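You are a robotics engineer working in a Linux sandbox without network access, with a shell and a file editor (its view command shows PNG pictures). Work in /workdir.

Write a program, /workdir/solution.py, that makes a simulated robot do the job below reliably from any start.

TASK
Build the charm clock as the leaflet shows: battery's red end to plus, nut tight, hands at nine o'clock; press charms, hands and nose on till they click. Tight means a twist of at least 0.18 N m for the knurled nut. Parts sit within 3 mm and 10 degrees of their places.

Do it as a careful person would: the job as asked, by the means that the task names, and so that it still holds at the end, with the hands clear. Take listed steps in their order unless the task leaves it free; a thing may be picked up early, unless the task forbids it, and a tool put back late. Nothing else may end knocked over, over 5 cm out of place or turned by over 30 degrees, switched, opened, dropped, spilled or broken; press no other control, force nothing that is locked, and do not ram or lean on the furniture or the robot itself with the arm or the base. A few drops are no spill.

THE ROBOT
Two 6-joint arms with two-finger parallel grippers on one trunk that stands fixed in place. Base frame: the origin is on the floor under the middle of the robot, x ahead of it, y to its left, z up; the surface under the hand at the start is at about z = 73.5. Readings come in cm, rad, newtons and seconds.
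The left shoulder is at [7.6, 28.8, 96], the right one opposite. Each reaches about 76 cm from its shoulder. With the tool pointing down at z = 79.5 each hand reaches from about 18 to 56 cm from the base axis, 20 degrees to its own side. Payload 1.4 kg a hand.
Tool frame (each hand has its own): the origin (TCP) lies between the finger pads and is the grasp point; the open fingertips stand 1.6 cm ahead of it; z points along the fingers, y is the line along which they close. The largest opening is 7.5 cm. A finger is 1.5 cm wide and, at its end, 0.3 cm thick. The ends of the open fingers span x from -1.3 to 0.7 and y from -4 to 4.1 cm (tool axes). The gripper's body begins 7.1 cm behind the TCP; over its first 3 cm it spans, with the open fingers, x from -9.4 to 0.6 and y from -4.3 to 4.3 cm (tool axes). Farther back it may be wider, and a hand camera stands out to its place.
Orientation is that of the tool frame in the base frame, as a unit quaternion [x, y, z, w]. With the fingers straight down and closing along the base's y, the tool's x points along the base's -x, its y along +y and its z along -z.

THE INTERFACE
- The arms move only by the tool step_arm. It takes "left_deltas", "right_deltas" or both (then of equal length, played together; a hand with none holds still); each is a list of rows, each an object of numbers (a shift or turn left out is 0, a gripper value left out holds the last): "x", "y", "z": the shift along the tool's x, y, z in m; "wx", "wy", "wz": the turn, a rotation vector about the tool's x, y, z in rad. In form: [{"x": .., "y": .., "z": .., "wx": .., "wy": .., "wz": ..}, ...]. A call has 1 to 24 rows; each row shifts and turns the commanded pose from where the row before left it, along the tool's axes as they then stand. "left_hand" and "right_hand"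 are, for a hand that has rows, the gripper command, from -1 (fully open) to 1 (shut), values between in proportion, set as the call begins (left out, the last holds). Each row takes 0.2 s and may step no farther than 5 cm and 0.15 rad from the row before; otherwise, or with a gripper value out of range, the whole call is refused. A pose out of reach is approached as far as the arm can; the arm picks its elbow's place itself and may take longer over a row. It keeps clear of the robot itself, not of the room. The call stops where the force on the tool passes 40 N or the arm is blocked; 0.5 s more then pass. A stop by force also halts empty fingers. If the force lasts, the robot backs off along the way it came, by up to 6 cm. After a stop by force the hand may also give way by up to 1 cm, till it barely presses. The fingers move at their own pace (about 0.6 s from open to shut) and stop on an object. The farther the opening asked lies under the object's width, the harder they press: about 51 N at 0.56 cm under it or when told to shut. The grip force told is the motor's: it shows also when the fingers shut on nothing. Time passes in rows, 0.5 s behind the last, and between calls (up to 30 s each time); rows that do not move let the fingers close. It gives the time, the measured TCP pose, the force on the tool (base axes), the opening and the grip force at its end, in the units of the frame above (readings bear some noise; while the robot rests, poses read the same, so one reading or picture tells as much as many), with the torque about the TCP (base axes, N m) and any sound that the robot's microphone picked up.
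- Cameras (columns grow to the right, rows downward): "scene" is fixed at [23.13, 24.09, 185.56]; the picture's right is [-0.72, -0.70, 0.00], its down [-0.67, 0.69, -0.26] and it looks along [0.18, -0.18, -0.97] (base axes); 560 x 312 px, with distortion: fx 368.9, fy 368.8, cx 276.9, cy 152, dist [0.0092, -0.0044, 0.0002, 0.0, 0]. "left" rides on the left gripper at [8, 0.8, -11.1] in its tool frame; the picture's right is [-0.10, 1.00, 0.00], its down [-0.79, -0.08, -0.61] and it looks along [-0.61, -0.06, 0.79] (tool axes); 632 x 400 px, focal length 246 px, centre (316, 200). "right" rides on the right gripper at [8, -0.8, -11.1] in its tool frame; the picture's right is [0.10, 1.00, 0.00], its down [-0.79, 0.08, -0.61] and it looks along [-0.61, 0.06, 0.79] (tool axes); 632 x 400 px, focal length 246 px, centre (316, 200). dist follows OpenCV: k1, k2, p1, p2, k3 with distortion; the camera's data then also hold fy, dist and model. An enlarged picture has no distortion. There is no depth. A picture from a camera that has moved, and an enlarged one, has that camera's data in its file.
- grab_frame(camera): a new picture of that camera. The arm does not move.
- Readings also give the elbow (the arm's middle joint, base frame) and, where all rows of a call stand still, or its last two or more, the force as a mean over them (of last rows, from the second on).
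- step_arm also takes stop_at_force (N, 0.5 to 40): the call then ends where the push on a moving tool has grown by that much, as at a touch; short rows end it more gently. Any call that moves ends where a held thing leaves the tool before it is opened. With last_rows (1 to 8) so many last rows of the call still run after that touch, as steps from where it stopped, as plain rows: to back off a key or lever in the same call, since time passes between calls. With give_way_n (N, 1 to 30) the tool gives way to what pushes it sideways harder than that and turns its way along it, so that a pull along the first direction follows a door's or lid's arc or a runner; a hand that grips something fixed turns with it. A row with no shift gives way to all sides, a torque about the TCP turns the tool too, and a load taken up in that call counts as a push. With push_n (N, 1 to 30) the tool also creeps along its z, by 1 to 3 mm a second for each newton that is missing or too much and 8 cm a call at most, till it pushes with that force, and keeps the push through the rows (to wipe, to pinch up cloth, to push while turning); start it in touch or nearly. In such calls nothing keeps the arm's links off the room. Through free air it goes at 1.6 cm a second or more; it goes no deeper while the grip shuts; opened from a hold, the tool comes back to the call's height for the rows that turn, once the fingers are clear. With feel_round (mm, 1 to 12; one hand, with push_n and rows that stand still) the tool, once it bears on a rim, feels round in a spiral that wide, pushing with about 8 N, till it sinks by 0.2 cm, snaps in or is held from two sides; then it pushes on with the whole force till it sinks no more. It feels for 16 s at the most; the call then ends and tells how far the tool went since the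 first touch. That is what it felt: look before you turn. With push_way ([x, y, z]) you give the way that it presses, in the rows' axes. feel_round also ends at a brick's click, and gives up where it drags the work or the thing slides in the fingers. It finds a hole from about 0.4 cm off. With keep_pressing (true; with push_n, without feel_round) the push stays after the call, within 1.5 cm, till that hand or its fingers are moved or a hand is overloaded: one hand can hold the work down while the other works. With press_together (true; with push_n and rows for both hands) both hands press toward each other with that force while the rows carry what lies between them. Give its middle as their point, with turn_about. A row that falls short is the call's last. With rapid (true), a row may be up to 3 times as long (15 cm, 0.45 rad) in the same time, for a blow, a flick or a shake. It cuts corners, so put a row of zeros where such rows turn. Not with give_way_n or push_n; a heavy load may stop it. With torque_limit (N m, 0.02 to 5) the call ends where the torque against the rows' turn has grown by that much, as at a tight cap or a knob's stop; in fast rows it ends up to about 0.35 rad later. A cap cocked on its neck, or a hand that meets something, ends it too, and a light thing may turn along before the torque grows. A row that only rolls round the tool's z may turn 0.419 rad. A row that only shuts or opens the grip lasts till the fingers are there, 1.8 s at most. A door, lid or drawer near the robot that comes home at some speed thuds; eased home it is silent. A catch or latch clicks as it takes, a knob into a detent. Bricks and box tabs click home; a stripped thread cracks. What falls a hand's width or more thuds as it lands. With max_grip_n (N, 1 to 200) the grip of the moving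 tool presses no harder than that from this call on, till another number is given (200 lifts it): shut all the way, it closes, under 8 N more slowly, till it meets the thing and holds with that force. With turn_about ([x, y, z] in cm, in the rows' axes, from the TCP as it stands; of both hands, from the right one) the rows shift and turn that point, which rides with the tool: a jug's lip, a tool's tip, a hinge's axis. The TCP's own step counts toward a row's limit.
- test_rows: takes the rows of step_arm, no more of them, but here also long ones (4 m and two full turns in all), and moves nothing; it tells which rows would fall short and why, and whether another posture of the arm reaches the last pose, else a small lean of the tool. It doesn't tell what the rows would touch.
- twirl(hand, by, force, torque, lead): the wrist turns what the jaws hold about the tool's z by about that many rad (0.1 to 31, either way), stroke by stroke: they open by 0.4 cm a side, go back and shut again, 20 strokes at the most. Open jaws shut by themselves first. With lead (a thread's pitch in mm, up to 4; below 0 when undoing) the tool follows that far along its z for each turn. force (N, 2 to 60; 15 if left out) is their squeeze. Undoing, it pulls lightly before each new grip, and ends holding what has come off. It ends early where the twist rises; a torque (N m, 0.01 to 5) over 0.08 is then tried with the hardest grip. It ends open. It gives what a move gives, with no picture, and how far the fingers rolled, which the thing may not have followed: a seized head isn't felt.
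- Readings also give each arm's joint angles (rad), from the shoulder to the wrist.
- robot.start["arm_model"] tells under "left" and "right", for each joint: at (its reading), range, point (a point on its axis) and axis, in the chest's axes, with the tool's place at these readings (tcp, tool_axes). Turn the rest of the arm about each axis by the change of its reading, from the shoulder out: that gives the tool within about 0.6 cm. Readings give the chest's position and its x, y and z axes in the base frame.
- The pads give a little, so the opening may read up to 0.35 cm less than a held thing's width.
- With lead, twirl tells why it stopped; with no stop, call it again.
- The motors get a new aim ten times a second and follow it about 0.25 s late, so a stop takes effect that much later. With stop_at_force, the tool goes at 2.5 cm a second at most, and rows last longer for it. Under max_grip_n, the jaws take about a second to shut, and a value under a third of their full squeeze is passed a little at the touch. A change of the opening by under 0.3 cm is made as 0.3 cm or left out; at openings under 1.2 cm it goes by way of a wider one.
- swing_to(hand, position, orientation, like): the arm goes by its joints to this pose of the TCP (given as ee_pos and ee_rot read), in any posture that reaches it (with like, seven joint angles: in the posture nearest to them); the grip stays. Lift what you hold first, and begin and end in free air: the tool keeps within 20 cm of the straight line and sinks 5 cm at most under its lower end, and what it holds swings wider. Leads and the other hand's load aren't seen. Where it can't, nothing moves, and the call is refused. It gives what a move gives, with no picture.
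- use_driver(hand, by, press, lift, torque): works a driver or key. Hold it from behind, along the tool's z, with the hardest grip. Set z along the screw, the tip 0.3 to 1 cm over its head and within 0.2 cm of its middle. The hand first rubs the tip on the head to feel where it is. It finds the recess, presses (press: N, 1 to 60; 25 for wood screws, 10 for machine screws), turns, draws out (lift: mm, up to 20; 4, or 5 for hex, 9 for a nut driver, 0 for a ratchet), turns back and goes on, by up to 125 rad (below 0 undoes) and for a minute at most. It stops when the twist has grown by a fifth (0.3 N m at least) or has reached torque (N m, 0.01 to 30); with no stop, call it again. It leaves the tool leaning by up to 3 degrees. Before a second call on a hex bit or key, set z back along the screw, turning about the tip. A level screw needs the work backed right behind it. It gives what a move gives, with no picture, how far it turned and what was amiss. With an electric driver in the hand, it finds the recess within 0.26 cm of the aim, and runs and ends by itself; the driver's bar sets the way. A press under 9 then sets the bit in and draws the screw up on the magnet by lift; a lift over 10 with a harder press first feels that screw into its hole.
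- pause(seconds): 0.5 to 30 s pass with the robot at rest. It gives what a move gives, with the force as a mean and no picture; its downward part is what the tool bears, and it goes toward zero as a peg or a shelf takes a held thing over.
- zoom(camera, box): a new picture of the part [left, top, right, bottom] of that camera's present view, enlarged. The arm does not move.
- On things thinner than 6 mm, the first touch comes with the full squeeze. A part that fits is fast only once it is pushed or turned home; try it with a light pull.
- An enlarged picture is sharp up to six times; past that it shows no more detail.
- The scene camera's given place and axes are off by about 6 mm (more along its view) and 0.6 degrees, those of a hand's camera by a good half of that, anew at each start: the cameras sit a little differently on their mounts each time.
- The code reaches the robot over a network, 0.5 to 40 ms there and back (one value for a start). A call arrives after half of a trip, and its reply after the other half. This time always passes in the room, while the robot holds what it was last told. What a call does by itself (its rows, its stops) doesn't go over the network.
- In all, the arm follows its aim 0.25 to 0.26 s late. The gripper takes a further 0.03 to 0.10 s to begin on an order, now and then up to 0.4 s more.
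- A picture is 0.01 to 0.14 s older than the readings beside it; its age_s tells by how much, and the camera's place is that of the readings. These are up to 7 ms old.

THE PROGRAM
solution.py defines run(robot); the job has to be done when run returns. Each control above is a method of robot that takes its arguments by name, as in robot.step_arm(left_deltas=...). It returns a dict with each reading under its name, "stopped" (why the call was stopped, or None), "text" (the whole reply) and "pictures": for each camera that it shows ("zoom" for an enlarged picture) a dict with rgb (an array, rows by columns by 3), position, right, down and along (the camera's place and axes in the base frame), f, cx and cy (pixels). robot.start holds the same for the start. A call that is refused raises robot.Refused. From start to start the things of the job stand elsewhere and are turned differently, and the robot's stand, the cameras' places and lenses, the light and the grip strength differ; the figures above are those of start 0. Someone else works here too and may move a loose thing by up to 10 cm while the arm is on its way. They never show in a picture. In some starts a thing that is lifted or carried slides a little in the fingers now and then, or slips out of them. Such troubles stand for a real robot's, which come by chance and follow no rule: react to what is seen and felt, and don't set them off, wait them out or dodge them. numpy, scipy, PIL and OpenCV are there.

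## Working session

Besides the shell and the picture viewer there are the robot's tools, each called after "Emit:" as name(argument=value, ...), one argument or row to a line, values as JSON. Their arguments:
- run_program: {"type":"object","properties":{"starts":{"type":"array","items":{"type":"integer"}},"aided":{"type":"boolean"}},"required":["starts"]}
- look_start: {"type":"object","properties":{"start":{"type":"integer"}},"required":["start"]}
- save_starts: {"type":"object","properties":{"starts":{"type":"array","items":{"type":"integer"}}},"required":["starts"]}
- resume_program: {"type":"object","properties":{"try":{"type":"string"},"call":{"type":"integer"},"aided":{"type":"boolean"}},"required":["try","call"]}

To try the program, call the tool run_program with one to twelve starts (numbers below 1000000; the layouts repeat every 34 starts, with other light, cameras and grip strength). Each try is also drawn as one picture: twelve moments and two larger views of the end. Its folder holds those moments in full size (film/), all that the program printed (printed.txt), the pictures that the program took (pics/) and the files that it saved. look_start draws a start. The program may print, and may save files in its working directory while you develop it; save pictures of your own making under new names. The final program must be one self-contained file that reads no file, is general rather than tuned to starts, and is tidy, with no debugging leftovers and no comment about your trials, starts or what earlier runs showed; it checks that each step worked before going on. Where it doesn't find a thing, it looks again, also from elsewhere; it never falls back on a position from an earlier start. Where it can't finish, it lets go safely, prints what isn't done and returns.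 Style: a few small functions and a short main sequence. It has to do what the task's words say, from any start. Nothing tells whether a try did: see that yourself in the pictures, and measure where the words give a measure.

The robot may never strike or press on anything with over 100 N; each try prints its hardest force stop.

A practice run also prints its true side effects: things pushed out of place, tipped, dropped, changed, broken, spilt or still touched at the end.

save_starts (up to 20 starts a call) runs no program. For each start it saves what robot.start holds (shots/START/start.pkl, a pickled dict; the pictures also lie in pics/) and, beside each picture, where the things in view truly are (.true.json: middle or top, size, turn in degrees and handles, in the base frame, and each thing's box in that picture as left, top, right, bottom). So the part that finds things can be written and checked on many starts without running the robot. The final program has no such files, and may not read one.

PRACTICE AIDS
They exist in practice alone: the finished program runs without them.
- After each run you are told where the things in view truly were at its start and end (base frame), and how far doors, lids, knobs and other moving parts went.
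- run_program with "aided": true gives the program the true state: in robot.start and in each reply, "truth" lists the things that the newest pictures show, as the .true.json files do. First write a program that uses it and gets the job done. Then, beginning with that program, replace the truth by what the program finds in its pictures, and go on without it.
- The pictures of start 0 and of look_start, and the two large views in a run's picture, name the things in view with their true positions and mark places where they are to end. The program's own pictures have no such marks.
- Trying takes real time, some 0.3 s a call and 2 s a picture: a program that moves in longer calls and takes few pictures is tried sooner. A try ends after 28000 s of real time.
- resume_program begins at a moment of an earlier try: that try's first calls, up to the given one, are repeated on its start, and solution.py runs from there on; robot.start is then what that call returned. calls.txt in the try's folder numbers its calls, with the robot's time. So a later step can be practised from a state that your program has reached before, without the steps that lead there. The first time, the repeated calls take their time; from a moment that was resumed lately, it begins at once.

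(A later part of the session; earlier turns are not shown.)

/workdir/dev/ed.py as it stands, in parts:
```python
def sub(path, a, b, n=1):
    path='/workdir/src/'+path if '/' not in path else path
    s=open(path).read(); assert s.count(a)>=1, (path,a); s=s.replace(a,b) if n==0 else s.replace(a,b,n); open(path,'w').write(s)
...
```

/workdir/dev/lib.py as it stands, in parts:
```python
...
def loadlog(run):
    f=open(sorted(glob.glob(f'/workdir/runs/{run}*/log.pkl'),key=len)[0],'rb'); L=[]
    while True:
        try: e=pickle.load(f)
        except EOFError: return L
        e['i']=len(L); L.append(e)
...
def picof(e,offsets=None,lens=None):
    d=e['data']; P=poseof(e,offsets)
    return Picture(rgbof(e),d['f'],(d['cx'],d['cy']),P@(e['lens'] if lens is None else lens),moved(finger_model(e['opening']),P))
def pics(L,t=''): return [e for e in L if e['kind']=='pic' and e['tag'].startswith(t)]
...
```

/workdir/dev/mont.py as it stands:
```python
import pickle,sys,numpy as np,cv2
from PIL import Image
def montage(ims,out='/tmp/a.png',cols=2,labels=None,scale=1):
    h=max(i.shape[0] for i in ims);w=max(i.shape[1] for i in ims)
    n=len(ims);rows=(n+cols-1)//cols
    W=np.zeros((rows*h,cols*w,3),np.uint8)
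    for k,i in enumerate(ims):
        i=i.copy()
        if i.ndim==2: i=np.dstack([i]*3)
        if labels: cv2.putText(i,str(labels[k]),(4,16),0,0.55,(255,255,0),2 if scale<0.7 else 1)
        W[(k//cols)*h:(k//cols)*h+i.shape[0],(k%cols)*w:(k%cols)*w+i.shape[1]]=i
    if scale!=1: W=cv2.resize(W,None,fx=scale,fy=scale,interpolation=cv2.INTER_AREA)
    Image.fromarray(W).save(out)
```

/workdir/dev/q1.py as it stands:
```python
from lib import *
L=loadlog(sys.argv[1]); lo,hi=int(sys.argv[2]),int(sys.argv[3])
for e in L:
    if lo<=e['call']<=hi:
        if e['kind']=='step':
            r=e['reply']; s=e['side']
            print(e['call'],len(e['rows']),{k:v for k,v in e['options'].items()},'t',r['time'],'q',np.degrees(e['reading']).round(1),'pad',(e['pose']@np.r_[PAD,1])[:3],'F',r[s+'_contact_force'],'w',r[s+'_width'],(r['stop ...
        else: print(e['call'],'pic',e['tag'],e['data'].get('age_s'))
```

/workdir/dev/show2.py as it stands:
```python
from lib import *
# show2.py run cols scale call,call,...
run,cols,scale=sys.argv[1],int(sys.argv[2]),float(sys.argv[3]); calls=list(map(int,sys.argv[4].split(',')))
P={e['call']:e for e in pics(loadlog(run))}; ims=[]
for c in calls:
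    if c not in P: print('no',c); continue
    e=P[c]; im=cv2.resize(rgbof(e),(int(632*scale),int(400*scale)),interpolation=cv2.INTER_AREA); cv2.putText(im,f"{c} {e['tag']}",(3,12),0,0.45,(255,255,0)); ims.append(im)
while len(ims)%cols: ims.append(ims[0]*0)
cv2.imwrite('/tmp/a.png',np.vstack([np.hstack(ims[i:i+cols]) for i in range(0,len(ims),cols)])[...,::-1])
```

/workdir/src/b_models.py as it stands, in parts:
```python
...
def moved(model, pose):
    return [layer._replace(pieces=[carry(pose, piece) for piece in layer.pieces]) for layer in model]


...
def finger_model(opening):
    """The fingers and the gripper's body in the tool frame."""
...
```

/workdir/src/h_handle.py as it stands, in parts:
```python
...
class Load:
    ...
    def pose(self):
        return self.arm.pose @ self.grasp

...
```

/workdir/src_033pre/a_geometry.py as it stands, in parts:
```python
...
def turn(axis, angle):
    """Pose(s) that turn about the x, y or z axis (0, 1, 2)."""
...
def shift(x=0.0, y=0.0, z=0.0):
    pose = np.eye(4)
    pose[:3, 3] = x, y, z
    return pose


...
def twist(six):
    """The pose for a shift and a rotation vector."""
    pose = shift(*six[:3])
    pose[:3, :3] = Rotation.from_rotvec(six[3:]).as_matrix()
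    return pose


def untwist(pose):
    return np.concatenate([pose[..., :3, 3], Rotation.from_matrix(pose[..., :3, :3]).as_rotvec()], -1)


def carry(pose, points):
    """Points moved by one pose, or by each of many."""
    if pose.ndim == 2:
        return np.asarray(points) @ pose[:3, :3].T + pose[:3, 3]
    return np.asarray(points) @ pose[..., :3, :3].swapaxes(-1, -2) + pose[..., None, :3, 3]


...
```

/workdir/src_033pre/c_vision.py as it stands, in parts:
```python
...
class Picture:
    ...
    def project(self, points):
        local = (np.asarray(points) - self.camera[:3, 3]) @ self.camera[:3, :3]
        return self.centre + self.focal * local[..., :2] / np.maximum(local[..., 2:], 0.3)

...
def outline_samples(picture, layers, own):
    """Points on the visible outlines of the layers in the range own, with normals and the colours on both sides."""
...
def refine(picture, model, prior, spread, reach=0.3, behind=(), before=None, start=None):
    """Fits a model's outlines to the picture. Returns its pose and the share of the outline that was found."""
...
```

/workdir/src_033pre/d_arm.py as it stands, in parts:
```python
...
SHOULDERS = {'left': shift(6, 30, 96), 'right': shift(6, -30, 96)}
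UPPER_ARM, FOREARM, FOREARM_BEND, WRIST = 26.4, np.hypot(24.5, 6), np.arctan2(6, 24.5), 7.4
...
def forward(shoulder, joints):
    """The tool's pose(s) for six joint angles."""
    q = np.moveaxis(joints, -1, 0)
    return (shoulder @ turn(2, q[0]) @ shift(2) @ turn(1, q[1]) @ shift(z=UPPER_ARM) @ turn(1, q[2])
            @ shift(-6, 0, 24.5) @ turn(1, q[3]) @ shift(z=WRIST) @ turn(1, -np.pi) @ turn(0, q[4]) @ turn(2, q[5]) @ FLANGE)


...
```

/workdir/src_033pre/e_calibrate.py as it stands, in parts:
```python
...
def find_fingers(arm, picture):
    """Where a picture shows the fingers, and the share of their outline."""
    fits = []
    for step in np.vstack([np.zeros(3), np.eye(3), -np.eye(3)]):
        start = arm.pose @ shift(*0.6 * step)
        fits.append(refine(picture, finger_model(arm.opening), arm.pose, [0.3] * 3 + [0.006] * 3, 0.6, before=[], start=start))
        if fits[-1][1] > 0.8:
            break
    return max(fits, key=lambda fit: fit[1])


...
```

```bash
cd /workdir; for s in 3 7 16; do echo == $s; grep -E "TEST|TROUBLE|OUTLIER|MISTAKEN|>>|Trouble" runs/034_start$s/text.txt | grep -v -E "shut on nothing|raise|Traceback"| cut -c1-260; done
```

```text
== 3
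[123] TEST believed star, on side 270 [27.98  9.41] 179.61 found [('star, on side 270', 1.0, 0.5, array([27.88,  9.36]), -1)] truth [('gold star ', [28.3, 9.4, 74.6], -180.0, 90)]
[146] TEST believed star [31.63 -9.06] 14.93 found [('star', 0.86, 0.48, array([31.84, -8.95]), 15)] truth [('gold star ', [32.1, -8.9, 74.0], -129.0, 0)]
[148]    >> left hand out of reach, approached as far as the arm can: row 21 (row 21: the arm would meet the robot's body; short by 2.9 cm and 0.0 rad)
[150]    >> left hand out of reach, approached as far as the arm can: row 1 (row 1: the arm would meet the robot's body; short by 0.6 cm and 0.0 rad)
[151]    >> left hand out of reach, approached as far as the arm can: row 1 (row 1: the arm would meet the robot's body; short by 0.4 cm and 0.0 rad)
[155]    >> left hand out of reach, approached as far as the arm can: row 6 (row 6: the arm would meet the robot's body; short by 2.6 cm and 0.0 rad)
[157]    >> left hand out of reach, approached as far as the arm can: row 1 (row 1: the arm would meet the robot's body; short by 0.6 cm and 0.0 rad)
[158]    >> left hand out of reach, approached as far as the arm can: row 1 (row 1: the arm would meet the robot's body; short by 0.4 cm and 0.0 rad)
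[162]    >> left hand out of reach, approached as far as the arm can: row 6 (row 6: the arm would meet the robot's body; short by 2.5 cm and 0.0 rad)
[164]    >> left hand out of reach, approached as far as the arm can: row 1 (row 1: the arm would meet the robot's body; short by 0.6 cm and 0.0 rad)
[165]    >> left hand out of reach, approached as far as the arm can: row 1 (row 1: the arm would meet the robot's body; short by 0.4 cm and 0.0 rad)
[169]    >> left hand out of reach, approached as far as the arm can: row 6 (row 6: the arm would meet the robot's body; short by 2.5 cm and 0.0 rad)
[171]    >> left hand out of reach, approached as far as the arm can: row 1 (row 1: the arm would meet the robot's body; short by 0.6 cm and 0.0 rad)
[172]    >> left hand out of reach, approached as far as the arm can: row 1 (row 1: the arm would meet the robot's body; short by 0.4 cm and 0.0 rad)
[176]    >> left hand out of reach, approached as far as the arm can: row 7 (row 7: the arm would meet the robot's body; short by 0.9 cm and 0.0 rad)
[178]    >> left hand out of reach, approached as far as the arm can: row 1 (row 1: the arm would meet the robot's body; short by 0.5 cm and 0.0 rad)
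[179]    >> left hand out of reach, approached as far as the arm can: row 1 (row 1: the arm would meet the robot's body; short by 0.4 cm and 0.0 rad)
[181]    >> left hand out of reach, approached as far as the arm can: row 2 (row 2: the arm would meet the robot's body; short by 0.3 cm and 0.0 rad)
[182]    >> left hand out of reach, approached as far as the arm can: row 1 (row 1: the arm would meet the robot's body; short by 1.5 cm and 0.0 rad)
[184]    >> left hand out of reach, approached as far as the arm can: row 1 (row 1: the arm would meet the robot's body; short by 0.5 cm and 0.0 rad)
[185]    >> left hand out of reach, approached as far as the arm can: row 2 (row 2: the arm would meet the robot's body; short by 0.4 cm and 0.0 rad)
[187]    >> left hand out of reach, approached as far as the arm can: row 3 (row 3: the arm would meet the robot's body; short by 0.4 cm and 0.0 rad)
[188]    >> left hand out of reach, approached as far as the arm can: row 1 (row 1: the arm would meet the robot's body; short by 0.7 cm and 0.0 rad)
[193]    >> left hand out of reach, approached as far as the arm can: row 2 (row 2: the arm would meet the robot's body; short by 0.6 cm and 0.0 rad)
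[202]    >> left hand out of reach, approached as far as the arm can: row 2 (row 2: the arm would meet the robot's body; short by 0.4 cm and 0.017 rad)
[203]    >> left hand out of reach, approached as far as the arm can: row 1 (row 1: the arm would meet the robot's body; short by 1.6 cm and 0.0 rad)
[206]    >> left hand out of reach, approached as far as the arm can: row 1 (row 1: the arm would meet the robot's body; short by 1.7 cm and 0.0 rad)
[208]    >> left hand out of reach, approached as far as the arm can: row 1 (row 1: the arm would meet the robot's body; short by 1.6 cm and 0.0 rad)
[210] TROUBLE test: not tipped
[212]    >> left hand out of reach, approached as far as the arm can: row 2 (row 2: the arm would meet the robot's body; short by 1.0 cm and 0.0 rad)
[213]    >> left hand out of reach, approached as far as the arm can: row 1 (row 1: the arm would meet the robot's body; short by 1.5 cm and 0.0 rad)
[214] TEST changed kind heart
[216]    >> left hand out of reach, approached as far as the arm can: row 1 (row 1: the arm would meet the robot's body; short by 1.6 cm and 0.0 rad)
[218]    >> left hand out of reach, approached as far as the arm can: row 1 (row 1: the arm would meet the robot's body; short by 1.6 cm and 0.0 rad)
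[220] TEST believed heart [ 39.83 -11.9 ] -79.1 found [] truth [('pink heart', [40.1, -12.1, 74.0], -78.0, 0)]
[221]    >> left hand out of reach, approached as far as the arm can: row 1 (row 1: the arm would meet the robot's body; short by 1.6 cm and 0.0 rad)
[223]    >> left hand out of reach, approached as far as the arm can: row 1 (row 1: the arm would meet the robot's body; short by 0.3 cm and 0.035 rad)
[224]    >> left hand out of reach, approached as far as the arm can: row 7 (row 7: the arm would meet the robot's body; short by 0.4 cm and 0.035 rad)
[228]    >> left hand out of reach, approached as far as the arm can: row 1 (row 1: the arm would meet the robot's body; short by 1.0 cm and 0.0 rad)
[229]    >> left hand out of reach, approached as far as the arm can: row 1 (row 1: the arm would meet the robot's body; short by 1.4 cm and 0.0 rad)
[231]    >> left hand out of reach, approached as far as the arm can: row 1 (row 1: the arm would meet the robot's body; short by 0.3 cm and 0.035 rad)
[232]    >> left hand out of reach, approached as far as the arm can: row 7 (row 7: the arm would meet the robot's body; short by 0.3 cm and 0.035 rad)
[236]    >> left hand out of reach, approached as far as the arm can: row 1 (row 1: the arm would meet the robot's body; short by 0.7 cm and 0.0 rad)
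[237]    >> left hand out of reach, approached as far as the arm can: row 1 (row 1: the arm would meet the robot's body; short by 1.4 cm and 0.0 rad)
[239]    >> left hand out of reach, approached as far as the arm can: row 4 (row 4: the arm would meet the robot's body; short by 0.5 cm and 0.017 rad)
[240]    >> left hand out of reach, approached as far as the arm can: row 1 (row 1: the arm would meet the robot's body; short by 0.4 cm and 0.017 rad)
[242]    >> left hand out of reach, approached as far as the arm can: row 1 (row 1: the arm would meet the robot's body; short by 0.7 cm and 0.0 rad)
[243]    >> left hand out of reach, approached as far as the arm can: row 1 (row 1: the arm would meet the robot's body; short by 1.4 cm and 0.0 rad)
[245]    >> left hand out of reach, approached as far as the arm can: row 1 (row 1: the arm would meet the robot's body; short by 0.6 cm and 0.017 rad)
[246]    >> left hand out of reach, approached as far as the arm can: row 1 (row 1: the arm would meet the robot's body; short by 0.4 cm and 0.017 rad)
[248]    >> left hand out of reach, approached as far as the arm can: row 1 (row 1: the arm would meet the robot's body; short by 1.0 cm and 0.0 rad)
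[249]    >> left hand out of reach, approached as far as the arm can: row 1 (row 1: the arm would meet the robot's body; short by 1.5 cm and 0.0 rad)
[251]    >> left hand out of reach, approached as far as the arm can: row 1 (row 1: the arm would meet the robot's body; short by 0.6 cm and 0.017 rad)
[252]    >> left hand out of reach, approached as far as the arm can: row 1 (row 1: the arm would meet the robot's body; short by 0.5 cm and 0.017 rad)
[254]    >> left hand out of reach, approached as far as the arm can: row 1 (row 1: the arm would meet the robot's body; short by 1.0 cm and 0.0 rad)
[255]    >> left hand out of reach, approached as far as the arm can: row 1 (row 1: the arm would meet the robot's body; short by 1.5 cm and 0.0 rad)
[257]    >> left hand out of reach, approached as far as the arm can: row 1 (row 1: the arm would meet the robot's body; short by 0.6 cm and 0.017 rad)
[258]    >> left hand out of reach, approached as far as the arm can: row 1 (row 1: the arm would meet the robot's body; short by 0.5 cm and 0.017 rad)
[260]    >> left hand out of reach, approached as far as the arm can: row 1 (row 1: the arm would meet the robot's body; short by 1.0 cm and 0.0 rad)
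[261]    >> left hand out of reach, approached as far as the arm can: row 1 (row 1: the arm would meet the robot's body; short by 1.5 cm and 0.0 rad)
[263]    >> left hand out of reach, approached as far as the arm can: row 1 (row 1: the arm would meet the robot's body; short by 0.6 cm and 0.017 rad)
[264]    >> left hand out of reach, approached as far as the arm can: row 1 (row 1: the arm would meet the robot's body; short by 0.4 cm and 0.017 rad)
[266]    >> left hand out of reach, approached as far as the arm can: row 1 (row 1: the arm would meet the robot's body; short by 0.7 cm and 0.0 rad)
[267]    >> left hand out of reach, approached as far as the arm can: row 1 (row 1: the arm would meet the robot's body; short by 1.5 cm and 0.0 rad)
[269]    >> left hand out of reach, approached as far as the arm can: row 1 (row 1: the arm would meet the robot's body; short by 0.6 cm and 0.017 rad)
[270]    >> left hand out of reach, approached as far as the arm can: row 1 (row 1: the arm would meet the robot's body; short by 0.4 cm and 0.017 rad)
[272]    >> left hand out of reach, approached as far as the arm can: row 1 (row 1: the arm would meet the robot's body; short by 1.0 cm and 0.0 rad)
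[272] TROUBLE test: not tipped
[274]    >> left hand out of reach, approached as far as the arm can: row 1 (row 1: the arm would meet the robot's body; short by 1.0 cm and 0.0 rad)
[275]    >> left hand out of reach, approached as far as the arm can: row 1 (row 1: the arm would meet the robot's body; short by 1.6 cm and 0.0 rad)
[277]    >> left hand out of reach, approached as far as the arm can: row 1 (row 1: the arm would meet the robot's body; short by 1.6 cm and 0.0 rad)
[279]    >> left hand out of reach, approached as far as the arm can: row 1 (row 1: the arm would meet the robot's body; short by 0.6 cm and 0.017 rad)
[280]    >> left hand out of reach, approached as far as the arm can: row 1 (row 1: the arm would meet the robot's body; short by 0.5 cm and 0.017 rad)
[282]    >> left hand out of reach, approached as far as the arm can: row 1 (row 1: the arm would meet the robot's body; short by 1.0 cm and 0.0 rad)
[283]    >> left hand out of reach, approached as far as the arm can: row 1 (row 1: the arm would meet the robot's body; short by 1.7 cm and 0.0 rad)
[285]    >> left hand out of reach, approached as far as the arm can: row 1 (row 1: the arm would meet the robot's body; short by 0.6 cm and 0.017 rad)
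[286]    >> left hand out of reach, approached as far as the arm can: row 1 (row 1: the arm would meet the robot's body; short by 0.5 cm and 0.017 rad)
[288]    >> left hand out of reach, approached as far as the arm can: row 1 (row 1: the arm would meet the robot's body; short by 1.0 cm and 0.0 rad)
[289]    >> left hand out of reach, approached as far as the arm can: row 1 (row 1: the arm would meet the robot's body; short by 1.7 cm and 0.0 rad)
[291]    >> left hand out of reach, approached as far as the arm can: row 1 (row 1: the arm would meet the robot's body; short by 0.6 cm and 0.017 rad)
[292]    >> left hand out of reach, approached as far as the arm can: row 1 (row 1: the arm would meet the robot's body; short by 0.4 cm and 0.017 rad)
[294]    >> left hand out of reach, approached as far as the arm can: row 1 (row 1: the arm would meet the robot's body; short by 0.6 cm and 0.0 rad)
[295]    >> left hand out of reach, approached as far as the arm can: row 1 (row 1: the arm would meet the robot's body; short by 1.7 cm and 0.0 rad)
[297]    >> left hand out of reach, approached as far as the arm can: row 1 (row 1: the arm would meet the robot's body; short by 0.6 cm and 0.017 rad)
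[298]    >> left hand out of reach, approached as far as the arm can: row 1 (row 1: the arm would meet the robot's body; short by 0.5 cm and 0.017 rad)
[300]    >> left hand out of reach, approached as far as the arm can: row 1 (row 1: the arm would meet the robot's body; short by 0.7 cm and 0.0 rad)
[301]    >> left hand out of reach, approached as far as the arm can: row 1 (row 1: the arm would meet the robot's body; short by 1.7 cm and 0.0 rad)
[303]    >> left hand out of reach, approached as far as the arm can: row 1 (row 1: the arm would meet the robot's body; short by 0.6 cm and 0.017 rad)
[304]    >> left hand out of reach, approached as far as the arm can: row 1 (row 1: the arm would meet the robot's body; short by 0.5 cm and 0.017 rad)
[306]    >> left hand out of reach, approached as far as the arm can: row 1 (row 1: the arm would meet the robot's body; short by 1.0 cm and 0.0 rad)
[307]    >> left hand out of reach, approached as far as the arm can: row 1 (row 1: the arm would meet the robot's body; short by 1.8 cm and 0.0 rad)
[309]    >> left hand out of reach, approached as far as the arm can: row 1 (row 1: the arm would meet the robot's body; short by 0.6 cm and 0.017 rad)
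[310]    >> left hand out of reach, approached as far as the arm can: row 1 (row 1: the arm would meet the robot's body; short by 0.5 cm and 0.017 rad)
[312]    >> left hand out of reach, approached as far as the arm can: row 1 (row 1: the arm would meet the robot's body; short by 1.0 cm and 0.0 rad)
[313]    >> left hand out of reach, approached as far as the arm can: row 1 (row 1: the arm would meet the robot's body; short by 1.8 cm and 0.0 rad)
[315]    >> left hand out of reach, approached as far as the arm can: row 1 (row 1: the arm would meet the robot's body; short by 0.6 cm and 0.017 rad)
[316]    >> left hand out of reach, approached as far as the arm can: row 1 (row 1: the arm would meet the robot's body; short by 0.4 cm and 0.017 rad)
[318]    >> left hand out of reach, approached as far as the arm can: row 1 (row 1: the arm would meet the robot's body; short by 0.7 cm and 0.0 rad)
[319]    >> left hand out of reach, approached as far as the arm can: row 1 (row 1: the arm would meet the robot's body; short by 1.7 cm and 0.0 rad)
[321]    >> left hand out of reach, approached as far as the arm can: row 1 (row 1: the arm would meet the robot's body; short by 0.6 cm and 0.017 rad)
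[322]    >> left hand out of reach, approached as far as the arm can: row 1 (row 1: the arm would meet the robot's body; short by 0.5 cm and 0.017 rad)
[324]    >> left hand out of reach, approached as far as the arm can: row 1 (row 1: the arm would meet the robot's body; short by 1.0 cm and 0.0 rad)
< truncated lines 104-448 >
...ow 1: the arm would meet the robot's body; short by 0.4 cm and 0.0 rad)
[374]    >> left hand out of reach, approached as far as the arm can: row 1 (row 1: the arm would meet the robot's body; short by 0.4 cm and 0.0 rad)
[377]    >> left hand out of reach, approached as far as the arm can: row 6 (row 6: the arm would meet the robot's body; short by 2.3 cm and 0.0 rad)
[379]    >> left hand out of reach, approached as far as the arm can: row 1 (row 1: the arm would meet the robot's body; short by 0.6 cm and 0.0 rad)
[380]    >> left hand out of reach, approached as far as the arm can: row 1 (row 1: the arm would meet the robot's body; short by 0.4 cm and 0.0 rad)
[384]    >> left hand out of reach, approached as far as the arm can: row 6 (row 6: the arm would meet the robot's body; short by 2.1 cm and 0.0 rad)
[386]    >> left hand out of reach, approached as far as the arm can: row 1 (row 1: the arm would meet the robot's body; short by 0.6 cm and 0.0 rad)
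[387]    >> left hand out of reach, approached as far as the arm can: row 1 (row 1: the arm would meet the robot's body; short by 0.4 cm and 0.0 rad)
[391]    >> left hand out of reach, approached as far as the arm can: row 6 (row 6: the arm would meet the robot's body; short by 2.5 cm and 0.0 rad)
[393]    >> left hand out of reach, approached as far as the arm can: row 1 (row 1: the arm would meet the robot's body; short by 0.4 cm and 0.0 rad)
[394]    >> left hand out of reach, approached as far as the arm can: row 1 (row 1: the arm would meet the robot's body; short by 0.4 cm and 0.0 rad)
[398]    >> left hand out of reach, approached as far as the arm can: row 6 (row 6: the arm would meet the robot's body; short by 2.3 cm and 0.0 rad)
[400]    >> left hand out of reach, approached as far as the arm can: row 1 (row 1: the arm would meet the robot's body; short by 0.6 cm and 0.0 rad)
[401]    >> left hand out of reach, approached as far as the arm can: row 1 (row 1: the arm would meet the robot's body; short by 0.4 cm and 0.0 rad)
[405]    >> left hand out of reach, approached as far as the arm can: row 6 (row 6: the arm would meet the robot's body; short by 2.3 cm and 0.0 rad)
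[407]    >> left hand out of reach, approached as far as the arm can: row 1 (row 1: the arm would meet the robot's body; short by 0.6 cm and 0.0 rad)
[408]    >> left hand out of reach, approached as far as the arm can: row 1 (row 1: the arm would meet the robot's body; short by 0.4 cm and 0.0 rad)
[412]    >> left hand out of reach, approached as far as the arm can: row 6 (row 6: the arm would meet the robot's body; short by 2.2 cm and 0.0 rad)
[414]    >> left hand out of reach, approached as far as the arm can: row 1 (row 1: the arm would meet the robot's body; short by 0.7 cm and 0.0 rad)
[415]    >> left hand out of reach, approached as far as the arm can: row 1 (row 1: the arm would meet the robot's body; short by 0.5 cm and 0.0 rad)
[419]    >> left hand out of reach, approached as far as the arm can: row 6 (row 6: the arm would meet the robot's body; short by 0.6 cm and 0.0 rad)
[421]    >> left hand out of reach, approached as far as the arm can: row 1 (row 1: the arm would meet the robot's body; short by 0.6 cm and 0.0 rad)
[422]    >> left hand out of reach, approached as far as the arm can: row 1 (row 1: the arm would meet the robot's body; short by 0.4 cm and 0.0 rad)
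[425] TROUBLE test: not tipped
[428]    >> left hand out of reach, approached as far as the arm can: row 11 (row 11: the arm would meet the robot's body; short by 2.8 cm and 0.0 rad)
[430]    >> left hand out of reach, approached as far as the arm can: row 1 (row 1: the arm would meet the robot's body; short by 0.5 cm and 0.0 rad)
[431]    >> left hand out of reach, approached as far as the arm can: row 1 (row 1: the arm would meet the robot's body; short by 0.5 cm and 0.0 rad)
[434]    >> left hand out of reach, approached as far as the arm can: row 6 (row 6: the arm would meet the robot's body; short by 2.2 cm and 0.0 rad)
[436]    >> left hand out of reach, approached as far as the arm can: row 1 (row 1: the arm would meet the robot's body; short by 0.7 cm and 0.0 rad)
[437]    >> left hand out of reach, approached as far as the arm can: row 1 (row 1: the arm would meet the robot's body; short by 0.4 cm and 0.0 rad)
[441]    >> left hand out of reach, approached as far as the arm can: row 6 (row 6: the arm would meet the robot's body; short by 2.2 cm and 0.0 rad)
[443]    >> left hand out of reach, approached as far as the arm can: row 1 (row 1: the arm would meet the robot's body; short by 0.6 cm and 0.0 rad)
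[444]    >> left hand out of reach, approached as far as the arm can: row 1 (row 1: the arm would meet the robot's body; short by 0.5 cm and 0.0 rad)
[447]    >> left hand out of reach, approached as far as the arm can: row 6 (row 6: the arm would meet the robot's body; short by 2.3 cm and 0.0 rad)
[449]    >> left hand out of reach, approached as far as the arm can: row 1 (row 1: the arm would meet the robot's body; short by 0.6 cm and 0.0 rad)
[450]    >> left hand out of reach, approached as far as the arm can: row 1 (row 1: the arm would meet the robot's body; short by 0.4 cm and 0.0 rad)
[454]    >> left hand out of reach, approached as far as the arm can: row 6 (row 6: the arm would meet the robot's body; short by 2.5 cm and 0.0 rad)
[456]    >> left hand out of reach, approached as far as the arm can: row 1 (row 1: the arm would meet the robot's body; short by 0.6 cm and 0.0 rad)
[457]    >> left hand out of reach, approached as far as the arm can: row 1 (row 1: the arm would meet the robot's body; short by 0.4 cm and 0.0 rad)
[461]    >> left hand out of reach, approached as far as the arm can: row 6 (row 6: the arm would meet the robot's body; short by 2.2 cm and 0.0 rad)
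[463]    >> left hand out of reach, approached as far as the arm can: row 1 (row 1: the arm would meet the robot's body; short by 0.6 cm and 0.0 rad)
[464]    >> left hand out of reach, approached as far as the arm can: row 1 (row 1: the arm would meet the robot's body; short by 0.5 cm and 0.0 rad)
[468]    >> left hand out of reach, approached as far as the arm can: row 6 (row 6: the arm would meet the robot's body; short by 2.5 cm and 0.0 rad)
[470]    >> left hand out of reach, approached as far as the arm can: row 1 (row 1: the arm would meet the robot's body; short by 0.5 cm and 0.0 rad)
[471]    >> left hand out of reach, approached as far as the arm can: row 1 (row 1: the arm would meet the robot's body; short by 0.5 cm and 0.0 rad)
[475]    >> left hand out of reach, approached as far as the arm can: row 6 (row 6: the arm would meet the robot's body; short by 2.4 cm and 0.0 rad)
[477]    >> left hand out of reach, approached as far as the arm can: row 1 (row 1: the arm would meet the robot's body; short by 0.5 cm and 0.0 rad)
[478]    >> left hand out of reach, approached as far as the arm can: row 1 (row 1: the arm would meet the robot's body; short by 0.4 cm and 0.0 rad)
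[481] TROUBLE test: not tipped
[484]    >> left hand out of reach, approached as far as the arm can: row 11 (row 11: the arm would meet the robot's body; short by 3.0 cm and 0.0 rad)
[486]    >> left hand out of reach, approached as far as the arm can: row 1 (row 1: the arm would meet the robot's body; short by 0.5 cm and 0.0 rad)
[487]    >> left hand out of reach, approached as far as the arm can: row 1 (row 1: the arm would meet the robot's body; short by 0.4 cm and 0.0 rad)
[490]    >> left hand out of reach, approached as far as the arm can: row 6 (row 6: the arm would meet the robot's body; short by 2.5 cm and 0.0 rad)
[492]    >> left hand out of reach, approached as far as the arm can: row 1 (row 1: the arm would meet the robot's body; short by 0.5 cm and 0.0 rad)
[493]    >> left hand out of reach, approached as far as the arm can: row 1 (row 1: the arm would meet the robot's body; short by 0.4 cm and 0.0 rad)
[497]    >> left hand out of reach, approached as far as the arm can: row 6 (row 6: the arm would meet the robot's body; short by 2.5 cm and 0.0 rad)
[499]    >> left hand out of reach, approached as far as the arm can: row 1 (row 1: the arm would meet the robot's body; short by 0.6 cm and 0.0 rad)
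[500]    >> left hand out of reach, approached as far as the arm can: row 1 (row 1: the arm would meet the robot's body; short by 0.4 cm and 0.0 rad)
[504]    >> left hand out of reach, approached as far as the arm can: row 6 (row 6: the arm would meet the robot's body; short by 2.3 cm and 0.0 rad)
[506]    >> left hand out of reach, approached as far as the arm can: row 1 (row 1: the arm would meet the robot's body; short by 0.6 cm and 0.0 rad)
[507]    >> left hand out of reach, approached as far as the arm can: row 1 (row 1: the arm would meet the robot's body; short by 0.4 cm and 0.0 rad)
[511]    >> left hand out of reach, approached as far as the arm can: row 6 (row 6: the arm would meet the robot's body; short by 2.2 cm and 0.0 rad)
[513]    >> left hand out of reach, approached as far as the arm can: row 1 (row 1: the arm would meet the robot's body; short by 0.6 cm and 0.0 rad)
[514]    >> left hand out of reach, approached as far as the arm can: row 1 (row 1: the arm would meet the robot's body; short by 0.4 cm and 0.0 rad)
[518]    >> left hand out of reach, approached as far as the arm can: row 6 (row 6: the arm would meet the robot's body; short by 2.2 cm and 0.0 rad)
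[520]    >> left hand out of reach, approached as far as the arm can: row 1 (row 1: the arm would meet the robot's body; short by 0.6 cm and 0.0 rad)
[521]    >> left hand out of reach, approached as far as the arm can: row 1 (row 1: the arm would meet the robot's body; short by 0.5 cm and 0.0 rad)
[525]    >> left hand out of reach, approached as far as the arm can: row 6 (row 6: the arm would meet the robot's body; short by 2.3 cm and 0.0 rad)
[527]    >> left hand out of reach, approached as far as the arm can: row 1 (row 1: the arm would meet the robot's body; short by 0.6 cm and 0.0 rad)
[528]    >> left hand out of reach, approached as far as the arm can: row 1 (row 1: the arm would meet the robot's body; short by 0.4 cm and 0.0 rad)
[532]    >> left hand out of reach, approached as far as the arm can: row 6 (row 6: the arm would meet the robot's body; short by 2.3 cm and 0.0 rad)
[534]    >> left hand out of reach, approached as far as the arm can: row 1 (row 1: the arm would meet the robot's body; short by 0.6 cm and 0.0 rad)
[535]    >> left hand out of reach, approached as far as the arm can: row 1 (row 1: the arm would meet the robot's body; short by 0.4 cm and 0.0 rad)
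[538] TROUBLE test: not tipped
[541]    >> left hand out of reach, approached as far as the arm can: row 11 (row 11: the arm would meet the robot's body; short by 2.8 cm and 0.0 rad)
[543]    >> left hand out of reach, approached as far as the arm can: row 1 (row 1: the arm would meet the robot's body; short by 0.5 cm and 0.0 rad)
[544]    >> left hand out of reach, approached as far as the arm can: row 1 (row 1: the arm would meet the robot's body; short by 0.4 cm and 0.0 rad)
[547]    >> left hand out of reach, approached as far as the arm can: row 6 (row 6: the arm would meet the robot's body; short by 2.1 cm and 0.0 rad)
[549]    >> left hand out of reach, approached as far as the arm can: row 1 (row 1: the arm would meet the robot's body; short by 0.6 cm and 0.0 rad)
[550]    >> left hand out of reach, approached as far as the arm can: row 1 (row 1: the arm would meet the robot's body; short by 0.4 cm and 0.0 rad)
[554]    >> left hand out of reach, approached as far as the arm can: row 6 (row 6: the arm would meet the robot's body; short by 2.3 cm and 0.0 rad)
[556]    >> left hand out of reach, approached as far as the arm can: row 1 (row 1: the arm would meet the robot's body; short by 0.6 cm and 0.0 rad)
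[557]    >> left hand out of reach, approached as far as the arm can: row 1 (row 1: the arm would meet the robot's body; short by 0.4 cm and 0.0 rad)
[561]    >> left hand out of reach, approached as far as the arm can: row 6 (row 6: the arm would meet the robot's body; short by 2.3 cm and 0.0 rad)
[563]    >> left hand out of reach, approached as far as the arm can: row 1 (row 1: the arm would meet the robot's body; short by 0.6 cm and 0.0 rad)
[564]    >> left hand out of reach, approached as far as the arm can: row 1 (row 1: the arm would meet the robot's body; short by 0.4 cm and 0.0 rad)
[568]    >> left hand out of reach, approached as far as the arm can: row 6 (row 6: the arm would meet the robot's body; short by 2.3 cm and 0.0 rad)
[570]    >> left hand out of reach, approached as far as the arm can: row 1 (row 1: the arm would meet the robot's body; short by 0.5 cm and 0.0 rad)
[571]    >> left hand out of reach, approached as far as the arm can: row 1 (row 1: the arm would meet the robot's body; short by 0.4 cm and 0.0 rad)
[575]    >> left hand out of reach, approached as far as the arm can: row 6 (row 6: the arm would meet the robot's body; short by 2.4 cm and 0.0 rad)
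[577]    >> left hand out of reach, approached as far as the arm can: row 1 (row 1: the arm would meet the robot's body; short by 0.5 cm and 0.0 rad)
[578]    >> left hand out of reach, approached as far as the arm can: row 1 (row 1: the arm would meet the robot's body; short by 0.4 cm and 0.0 rad)
[582]    >> left hand out of reach, approached as far as the arm can: row 6 (row 6: the arm would meet the robot's body; short by 2.4 cm and 0.0 rad)
[584]    >> left hand out of reach, approached as far as the arm can: row 1 (row 1: the arm would meet the robot's body; short by 0.6 cm and 0.0 rad)
[585]    >> left hand out of reach, approached as far as the arm can: row 1 (row 1: the arm would meet the robot's body; short by 0.4 cm and 0.0 rad)
[589]    >> left hand out of reach, approached as far as the arm can: row 6 (row 6: the arm would meet the robot's body; short by 2.3 cm and 0.0 rad)
[591]    >> left hand out of reach, approached as far as the arm can: row 1 (row 1: the arm would meet the robot's body; short by 0.6 cm and 0.0 rad)
[592]    >> left hand out of reach, approached as far as the arm can: row 1 (row 1: the arm would meet the robot's body; short by 0.4 cm and 0.0 rad)
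[595] TROUBLE test: not tipped
<run_path>.Trouble: test: not tipped
[624]    >> right hand out of reach, approached as far as the arm can: row 18 (row 18: the arm would meet the robot's body; short by 2.6 cm and 0.0 rad)
[626]    >> right hand out of reach, approached as far as the arm can: row 1 (row 1: the arm would meet the robot's body; short by 0.4 cm and 0.0 rad)
[635] TEST believed green bear, on side 90 [25.97 -1.02] 29.57 found [('green bear', 0.92, 0.42, array([25.  ,  0.98]), -150)] truth [('green bear', [25.1, 1.1, 74.0], 30.0, 180)]
[654] MISTAKEN nose 0.69
[659] TEST changed kind nose
[666] TEST believed nose [ 52.24 -25.81] -5.0 found [('nose', 0.93, 0.49, array([ 52.15, -25.6 ]), 0)] truth []
```

```bash
cd /workdir/dev; cat > o2.py <<'E'
from lib import *
def links(side,q):
    S=SHOULDERS[side]; a=S@turn(2,q[0])@shift(2)@turn(1,q[1])@shift(z=UPPER_ARM); b=a@turn(1,q[2])@shift(-6,0,24.5); c=b@turn(1,q[3])@shift(z=WRIST); T=forward(S,q)
    return a[:3,3],b[:3,3],c[:3,3],T
seen=[]
for run in sorted(glob.glob('/workdir/runs/03[1-4]_start*')):
    if not any('robot' in l and 'body' in l for l in open(run+'/text.txt')): continue
    for e in loadlog(run.split('/')[-1]):
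        if e['kind']=='step' and "robot's body" in e['reply']['text']:
            q=e['reading']
            if any(s==e['side'] and norm(q-p)<0.25 for s,p in seen): continue
            seen.append((e['side'],q)); a,b,c,T=links(e['side'],q)
            line=[l for l in e['reply']['text'].split('\n') if "robot's body" in l][0]
            print(run[-11:],e['call'],e['side'][0],len(e['rows']),re.findall(r'row (\d+):',line),re.findall(r'by ([\d.]+) cm',line),'q',np.degrees(q).round(0),'j4',b.round(1),'j5',c.round(1),'tcp',T[:3,3].round(1),'cam',carry(T,[9,0,-12]).round(1))
E
python o2.py | head -40
```

```text
032_start16 188 l 19 ['16'] ['0.3'] q [-57.  31. 103.  56.  -3.  15.] j4 [ 26.4  -1.4 106.4] j5 [25.7 -0.4 99.1] tcp [20.3  4.3 83.4] cam [15.3  8.9 96.8]
032_start16 207 l 14 ['10'] ['0.9'] q [-56.  39.  85.  74.  -7.  18.] j4 [ 29.6  -5.1 108.1] j5 [ 28.3  -3.2 101. ] tcp [20.4  2.2 86.7] cam [ 16.9   5.2 101. ]
032_start17 680 r 24 ['14'] ['0.3'] q [-18. -12. 142.  44.  -8.  -8.] j4 [ 24.1 -36.  111. ] j5 [ 25.  -36.3 103.7] tcp [ 22.3 -37.2  86.7] cam [ 13.4 -31.2  97.2]
/032_start2 715 l 8 ['1'] ['0.3'] q [-70.  60.  63.  53.   2. -86.] j4 [ 22.4 -15.9 100.8] j5 [ 22.6 -16.4  93.5] tcp [ 27.4 -15.6  77. ] cam [ 35.1 -11.3  89.1]
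/032_start6 944 r 24 ['23'] ['2.4'] q [ 61.   9. 130.  25. -46. -76.] j4 [ 18.9  -6.4 107.4] j5 [ 19.9  -4.7 100.2] tcp [29.1 -6.6 85.9] cam [15.  -1.8 87.3]
034_start16 145 l 18 ['15'] ['2.7'] q [-58.   7. 137.  -3.  31.  39.] j4 [ 19.    9.4 105.9] j5 [ 21.5   5.5 100.2] tcp [30.6  2.7 85.9] cam [15.9  5.2 87.2]
034_start16 624 r 22 ['18'] ['2.6'] q [ 72.  48.  74.  78. -21.  42.] j4 [ 19.8  13.4 105.8] j5 [19.  11.  98.8] tcp [24.8  0.6 86.4] cam [ 25.7  -1.3 101.3]
/034_start3 176 l 9 ['7'] ['0.9'] q [-58.  19. 135. -12.  36.  37.] j4 [ 20.    7.4 101.3] j5 [22.4  3.6 95.4] tcp [32.2  2.1 81.3] cam [17.4  4.2 82.2]
/034_start3 193 l 6 ['2'] ['0.6'] q [-58.  29. 138. -24.  36.  37.] j4 [19.8  7.9 96.5] j5 [22.2  4.1 90.6] tcp [31.9  2.9 76.5] cam [17.1  5.  77.4]
/034_start3 212 l 13 ['2'] ['1.0'] q [-62.  26. 149. -43.  41.  16.] j4 [16.2 11.1 95.6] j5 [18.8  6.3 90.6] tcp [30.9  5.1 78.4] cam [16.9 10.5 77.1]
/034_start7 246 r 23 ['19'] ['2.9'] q [ 73.  46.  77.  79. -16.  23.] j4 [ 19.4  12.8 106.1] j5 [18.6 10.2 99.2] tcp [21.8 -0.7 86.3] cam [ 20.9  -3.7 101. ]
```

```bash
cd /workdir/dev; python show2.py 034_start15 2 0.9 48,51,57,6
```

```text
(no output)
```

View /tmp/a.png

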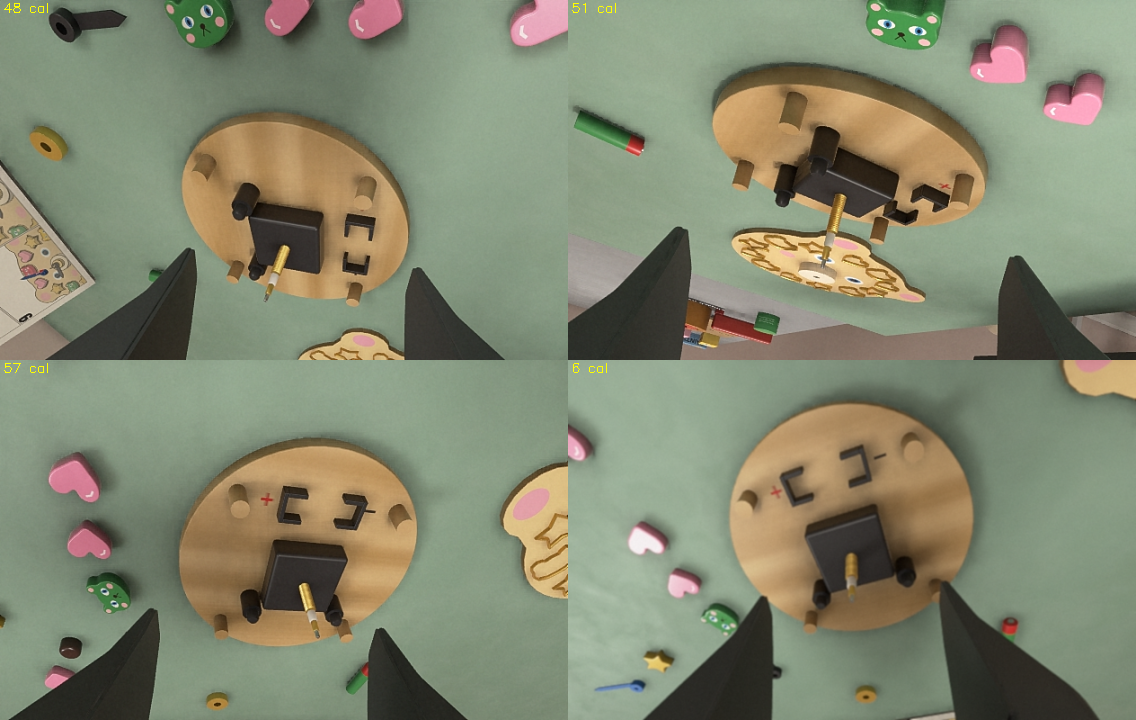

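```bash
cd /workdir/dev; cat > o3.py <<'E'
from lib import *
L=loadlog('034_start15'); P={e['call']:e for e in pics(L,'cal')}
ims=[]
for c in (48,57):
    e=P[c]; pic=picof(e); pose=e['pose']; M=finger_model(e['opening'])
    print(c,e['opening'],e['data']['f'])
    best=None
    for step in np.vstack([np.zeros(3), np.eye(3), -np.eye(3)]):
        f=refine(pic,M,pose,[0.3]*3+[0.006]*3,0.6,before=[],start=pose@shift(*0.6*step)); print(step,round(f[1],2),untwist(inv(pose)@f[0])*[1,1,1,57,57,57])
        if best is None or f[1]>best[1]: best=f
    f=refine(pic,M,pose,[0.6]*3+[0.04]*3,1.0,before=[]); print('loose',f[1],untwist(inv(pose)@f[0])*[1,1,1,57,57,57])
    im=pic.rgb.copy()
    for col,T in (((255,0,0),pose),((0,0,255),best[0]),((255,255,0),f[0])):
        LL=moved(M,T)
        for u in pic.project(outline_samples(pic,LL,range(len(LL)))[0]).astype(int): im[u[1],u[0]]=col
    ims.append(cv2.resize(im[230:],None,fx=2,fy=2,interpolation=cv2.INTER_NEAREST))
cv2.imwrite('/tmp/a.png',np.vstack(ims)[...,::-1])
E
python o3.py
```

```text
48 7.49 437.8
[0. 0. 0.] 0.16 [ 0.06  0.04  0.03 -0.01  0.01 -0.  ]
[1. 0. 0.] 0.43 [ 0.39  0.01  0.18 -0.    0.02 -0.  ]
[0. 1. 0.] 0.27 [ 0.27  0.18  0.14  0.02  0.01 -0.04]
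[0. 0. 1.] 0.42 [ 0.4   0.    0.17 -0.02  0.04 -0.  ]
[-1. -0. -0.] 0.15 [-0.02  0.05 -0.01 -0.01  0.01  0.  ]
[-0. -1. -0.] 0.57 [ 0.48 -0.49  0.1   0.01 -0.03 -0.02]
[-0. -0. -1.] 0.15 [ 0.01  0.05 -0.   -0.01  0.    0.  ]
loose 0.9855645895004272 [ 0.88 -0.31 -0.65 -0.38  0.   -0.26]
57 7.49 438.4
[0. 0. 0.] 0.42 [ 0.41 -0.01  0.15 -0.03  0.04  0.02]
[1. 0. 0.] 0.42 [ 0.41 -0.01  0.15 -0.03  0.04  0.02]
[0. 1. 0.] 0.42 [ 0.41 -0.01  0.15 -0.03  0.04  0.02]
[0. 0. 1.] 0.42 [ 0.41 -0.01  0.15 -0.02  0.04  0.02]
[-1. -0. -0.] 0.1 [ 0.06  0.04  0.03 -0.    0.   -0.  ]
[-0. -1. -0.] 0.22 [ 0.29 -0.5   0.05 -0.02 -0.    0.07]
[-0. -0. -1.] 0.11 [ 0.06  0.04  0.03 -0.    0.   -0.01]
loose 0.9699711203575134 [ 0.88 -0.31 -0.64 -0.34  0.   -0.21]
```

View /tmp/a.png

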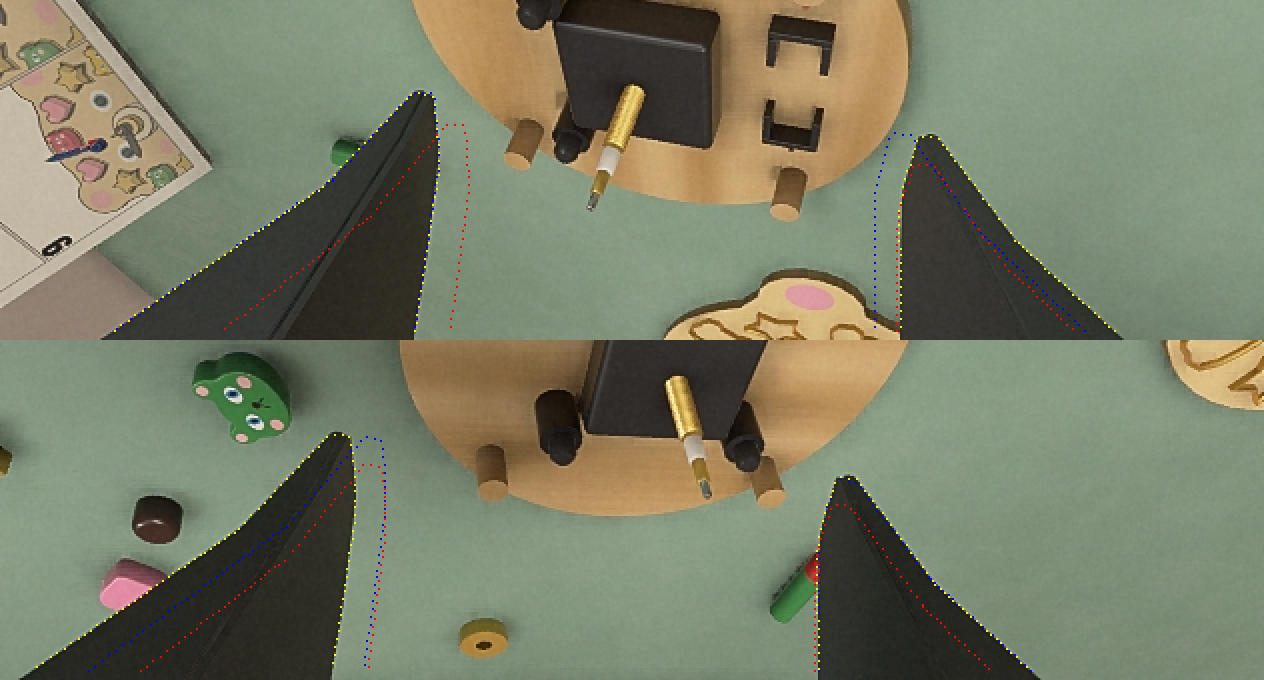

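```bash
cd /workdir/dev; cat > o4.py <<'E'
from lib import *
rng=np.random.default_rng(0)
def ff(pic,pose,M,spread,reach,step0):
    fits=[]
    for step in np.vstack([np.zeros(3), np.eye(3), -np.eye(3)]):
        fits.append(refine(pic,M,pose,spread,reach,before=[],start=pose@shift(*step0*step)))
        if fits[-1][1]>0.8: break
    return max(fits,key=lambda f:f[1]),len(fits)
E=[]
for run in ('032_start2','032_start3','032_start8','032_start14','034_start15','032_start18'):
    P=pics(loadlog(run),'cal'); E+=[P[3],P[12]]
res={}
for e in E:
    pic=picof(e); M=finger_model(e['opening'])
    (ref,sh),_=ff(pic,e['pose'],M,[0.6]*3+[0.02]*3,1.2,0.6)
    for k in range(5):
        d=rng.normal(size=3); d*=1.3/norm(d); pose=ref@twist(np.r_[d,rng.normal(size=3)*0.006])
        for key in ((0.3,0.006,0.6,0.6),(0.6,0.006,1.2,0.8),(1.0,0.006,1.5,0.8),(1.0,0.02,1.5,0.8)):
            (T,s),n=ff(pic,pose,M,[key[0]]*3+[key[1]]*3,key[2],key[3])
            res.setdefault(key,[]).append((s>0.65,norm((T-ref)[:3,3]),n,s))
for k,v in res.items():
    v=np.array(v); ok=v[:,0]>0; print(k,'ok',ok.mean(),'err',np.percentile(v[ok,1],[50,90,100]),'tries',v[:,2].mean(), 'shares',np.percentile(v[:,3],[5,25,50]))
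E
time python o4.py
```

```text
(0.3, 0.006, 0.6, 0.6) ok 0.016666666666666666 err [0.9 0.9 0.9] tries 7.0 shares [0.02 0.13 0.17]
(0.6, 0.006, 1.2, 0.8) ok 0.95 err [0.02 0.05 0.69] tries 2.8333333333333335 shares [0.66 0.92 0.95]
(1.0, 0.006, 1.5, 0.8) ok 0.9833333333333333 err [0.01 0.04 0.65] tries 1.6166666666666667 shares [0.82 0.92 0.96]
(1.0, 0.02, 1.5, 0.8) ok 0.9833333333333333 err [0.01 0.02 0.14] tries 1.4666666666666666 shares [0.82 0.93 0.96]
real	0m27.645s
user	0m27.217s
sys	0m0.604s
```

```bash
cd /workdir; python - <<'E'
import sys; sys.path.insert(0,'/workdir/dev')
from ed import *
sub('e_calibrate.py',"""        start = arm.pose @ shift(*0.6 * step)
        fits.append(refine(picture, finger_model(arm.opening), arm.pose, [0.3] * 3 + [0.006] * 3, 0.6, before=[], start=start))
""","""        start = arm.pose @ shift(*0.8 * step)
        fits.append(refine(picture, finger_model(arm.opening), arm.pose, [1] * 3 + [0.02] * 3, 1.5, before=[], start=start))
""")
E
cd dev; cat > o5.py <<'E'
from lib import *
L={e['call']:e for e in loadlog('034_start3')}
print(L[148]['reply']['text'][:1500]); print(L[148]['reply'].keys())
E
python o5.py; python q1.py 034_start3 208 218 | cut -c1-140; grep -l test_rows *.py | head
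```

```text
time: 331.1
left_ee_pos: [32.04, 2.47, 86.17]
left_ee_rot: [0.08, 0.905, -0.036, 0.416]
left_contact_force: [-0.5, 0.2, 1.4]
left_wrist_torque: [0.04, 0.05, -0.04]
left_width: 4.8
left_grip_force: 0.1
left_joint angles: [1.004, 0.169, 0.0, 2.323, -0.017, 2.166, 0.618]
left_elbow: [9.41, 24.61, 122.0]
left hand out of reach, approached as far as the arm can: row 21 (row 21: the arm would meet the robot's body; short by 2.9 cm and 0.0 rad)
right_ee_pos: [19.56, -52.3, 97.45]
right_ee_rot: [0.485, 0.874, -0.014, -0.002]
right_contact_force: [0.0, 0.7, -0.7]
right_wrist_torque: [0.01, -0.01, -0.02]
right_width: 7.46
right_grip_force: 0.0
right_joint angles: [-1.007, 0.115, 0.0, 1.724, 1.292, 1.597, 0.003]
right_elbow: [8.72, -34.31, 122.19]
left joints allow a turn about the tool's z of: [2.793, -1.396]
chest position: [-0.0, 0.0, 96.0]
chest axes: [[1.0, 0.0, 0.0], [0.0, 1.0, 0.0], [0.0, 0.0, 1.0]]
dict_keys(['stopped', 'text', 'time', 'left_ee_pos', 'left_ee_rot', 'left_contact_force', 'left_wrist_torque', 'left_width', 'left_grip_force', 'left_joint angles', 'left_elbow', 'left hand out of reach, approached as far as the arm can', 'right_ee_pos', 'right_ee_rot', 'right_contact_force', 'right_wrist_torque', 'right_width', 'right_grip_force', 'right_joint angles', 'right_elbow', "left joints allow a turn about the tool's z of", 'chest position', 'chest axes', 'truth'])
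208 24 {'left_hand': -1.0} t 400.1 q [-58.4  28.7 139.9 -22.9  38.5  35.8] pad [32.3   5.14 74.82] F [0.0, -0.5, -0.2] w 7.5  ["left joints 
209 5 {'left_hand': -1.0} t 401.6 q [-61.   29.1 149.1 -44.9  40.8  15.5] pad [32.15  5.53 76.19] F [-0.2, 0.2, 1.4] w 7.5  ["left joints al
210 pic around 0.03
211 3 {} t 403.0 q [-61.4  29.  149.4 -45.3  41.1  15.5] pad [32.01  5.49 76.27] F [-0.3, -1.1, 0.2] w 7.5  ["left joints allow a turn about
212 13 {} t 404.0 q [-61.6  26.5 149.5 -42.8  41.3  15.5] pad [31.93  5.41 77.15] F [0.3, -1.0, -1.5] w 7.5  ["left joints allow a turn abou
213 17 {'left_hand': -1.0} t 404.7 q [-61.6  26.5 149.5 -42.8  41.3  15.6] pad [31.92  5.42 77.15] F [1.0, -0.6, -1.2] w 7.5  ["left joints 
214 pic clock 0.024
215 pic clock 0.044
216 22 {'left_hand': -1.0} t 405.9 q [-61.6  26.5 149.5 -42.8  41.3  15.6] pad [31.92  5.42 77.15] F [0.8, -0.7, -0.8] w 7.5  ["left joints 
217 pic around 0.035
218 24 {'left_hand': -1.0} t 406.9 q [-61.6  26.5 149.5 -42.8  41.3  15.6] pad [31.92  5.42 77.15] F [0.9, 0.0, -1.1] w 7.5  ["left joints a
e3.py
```

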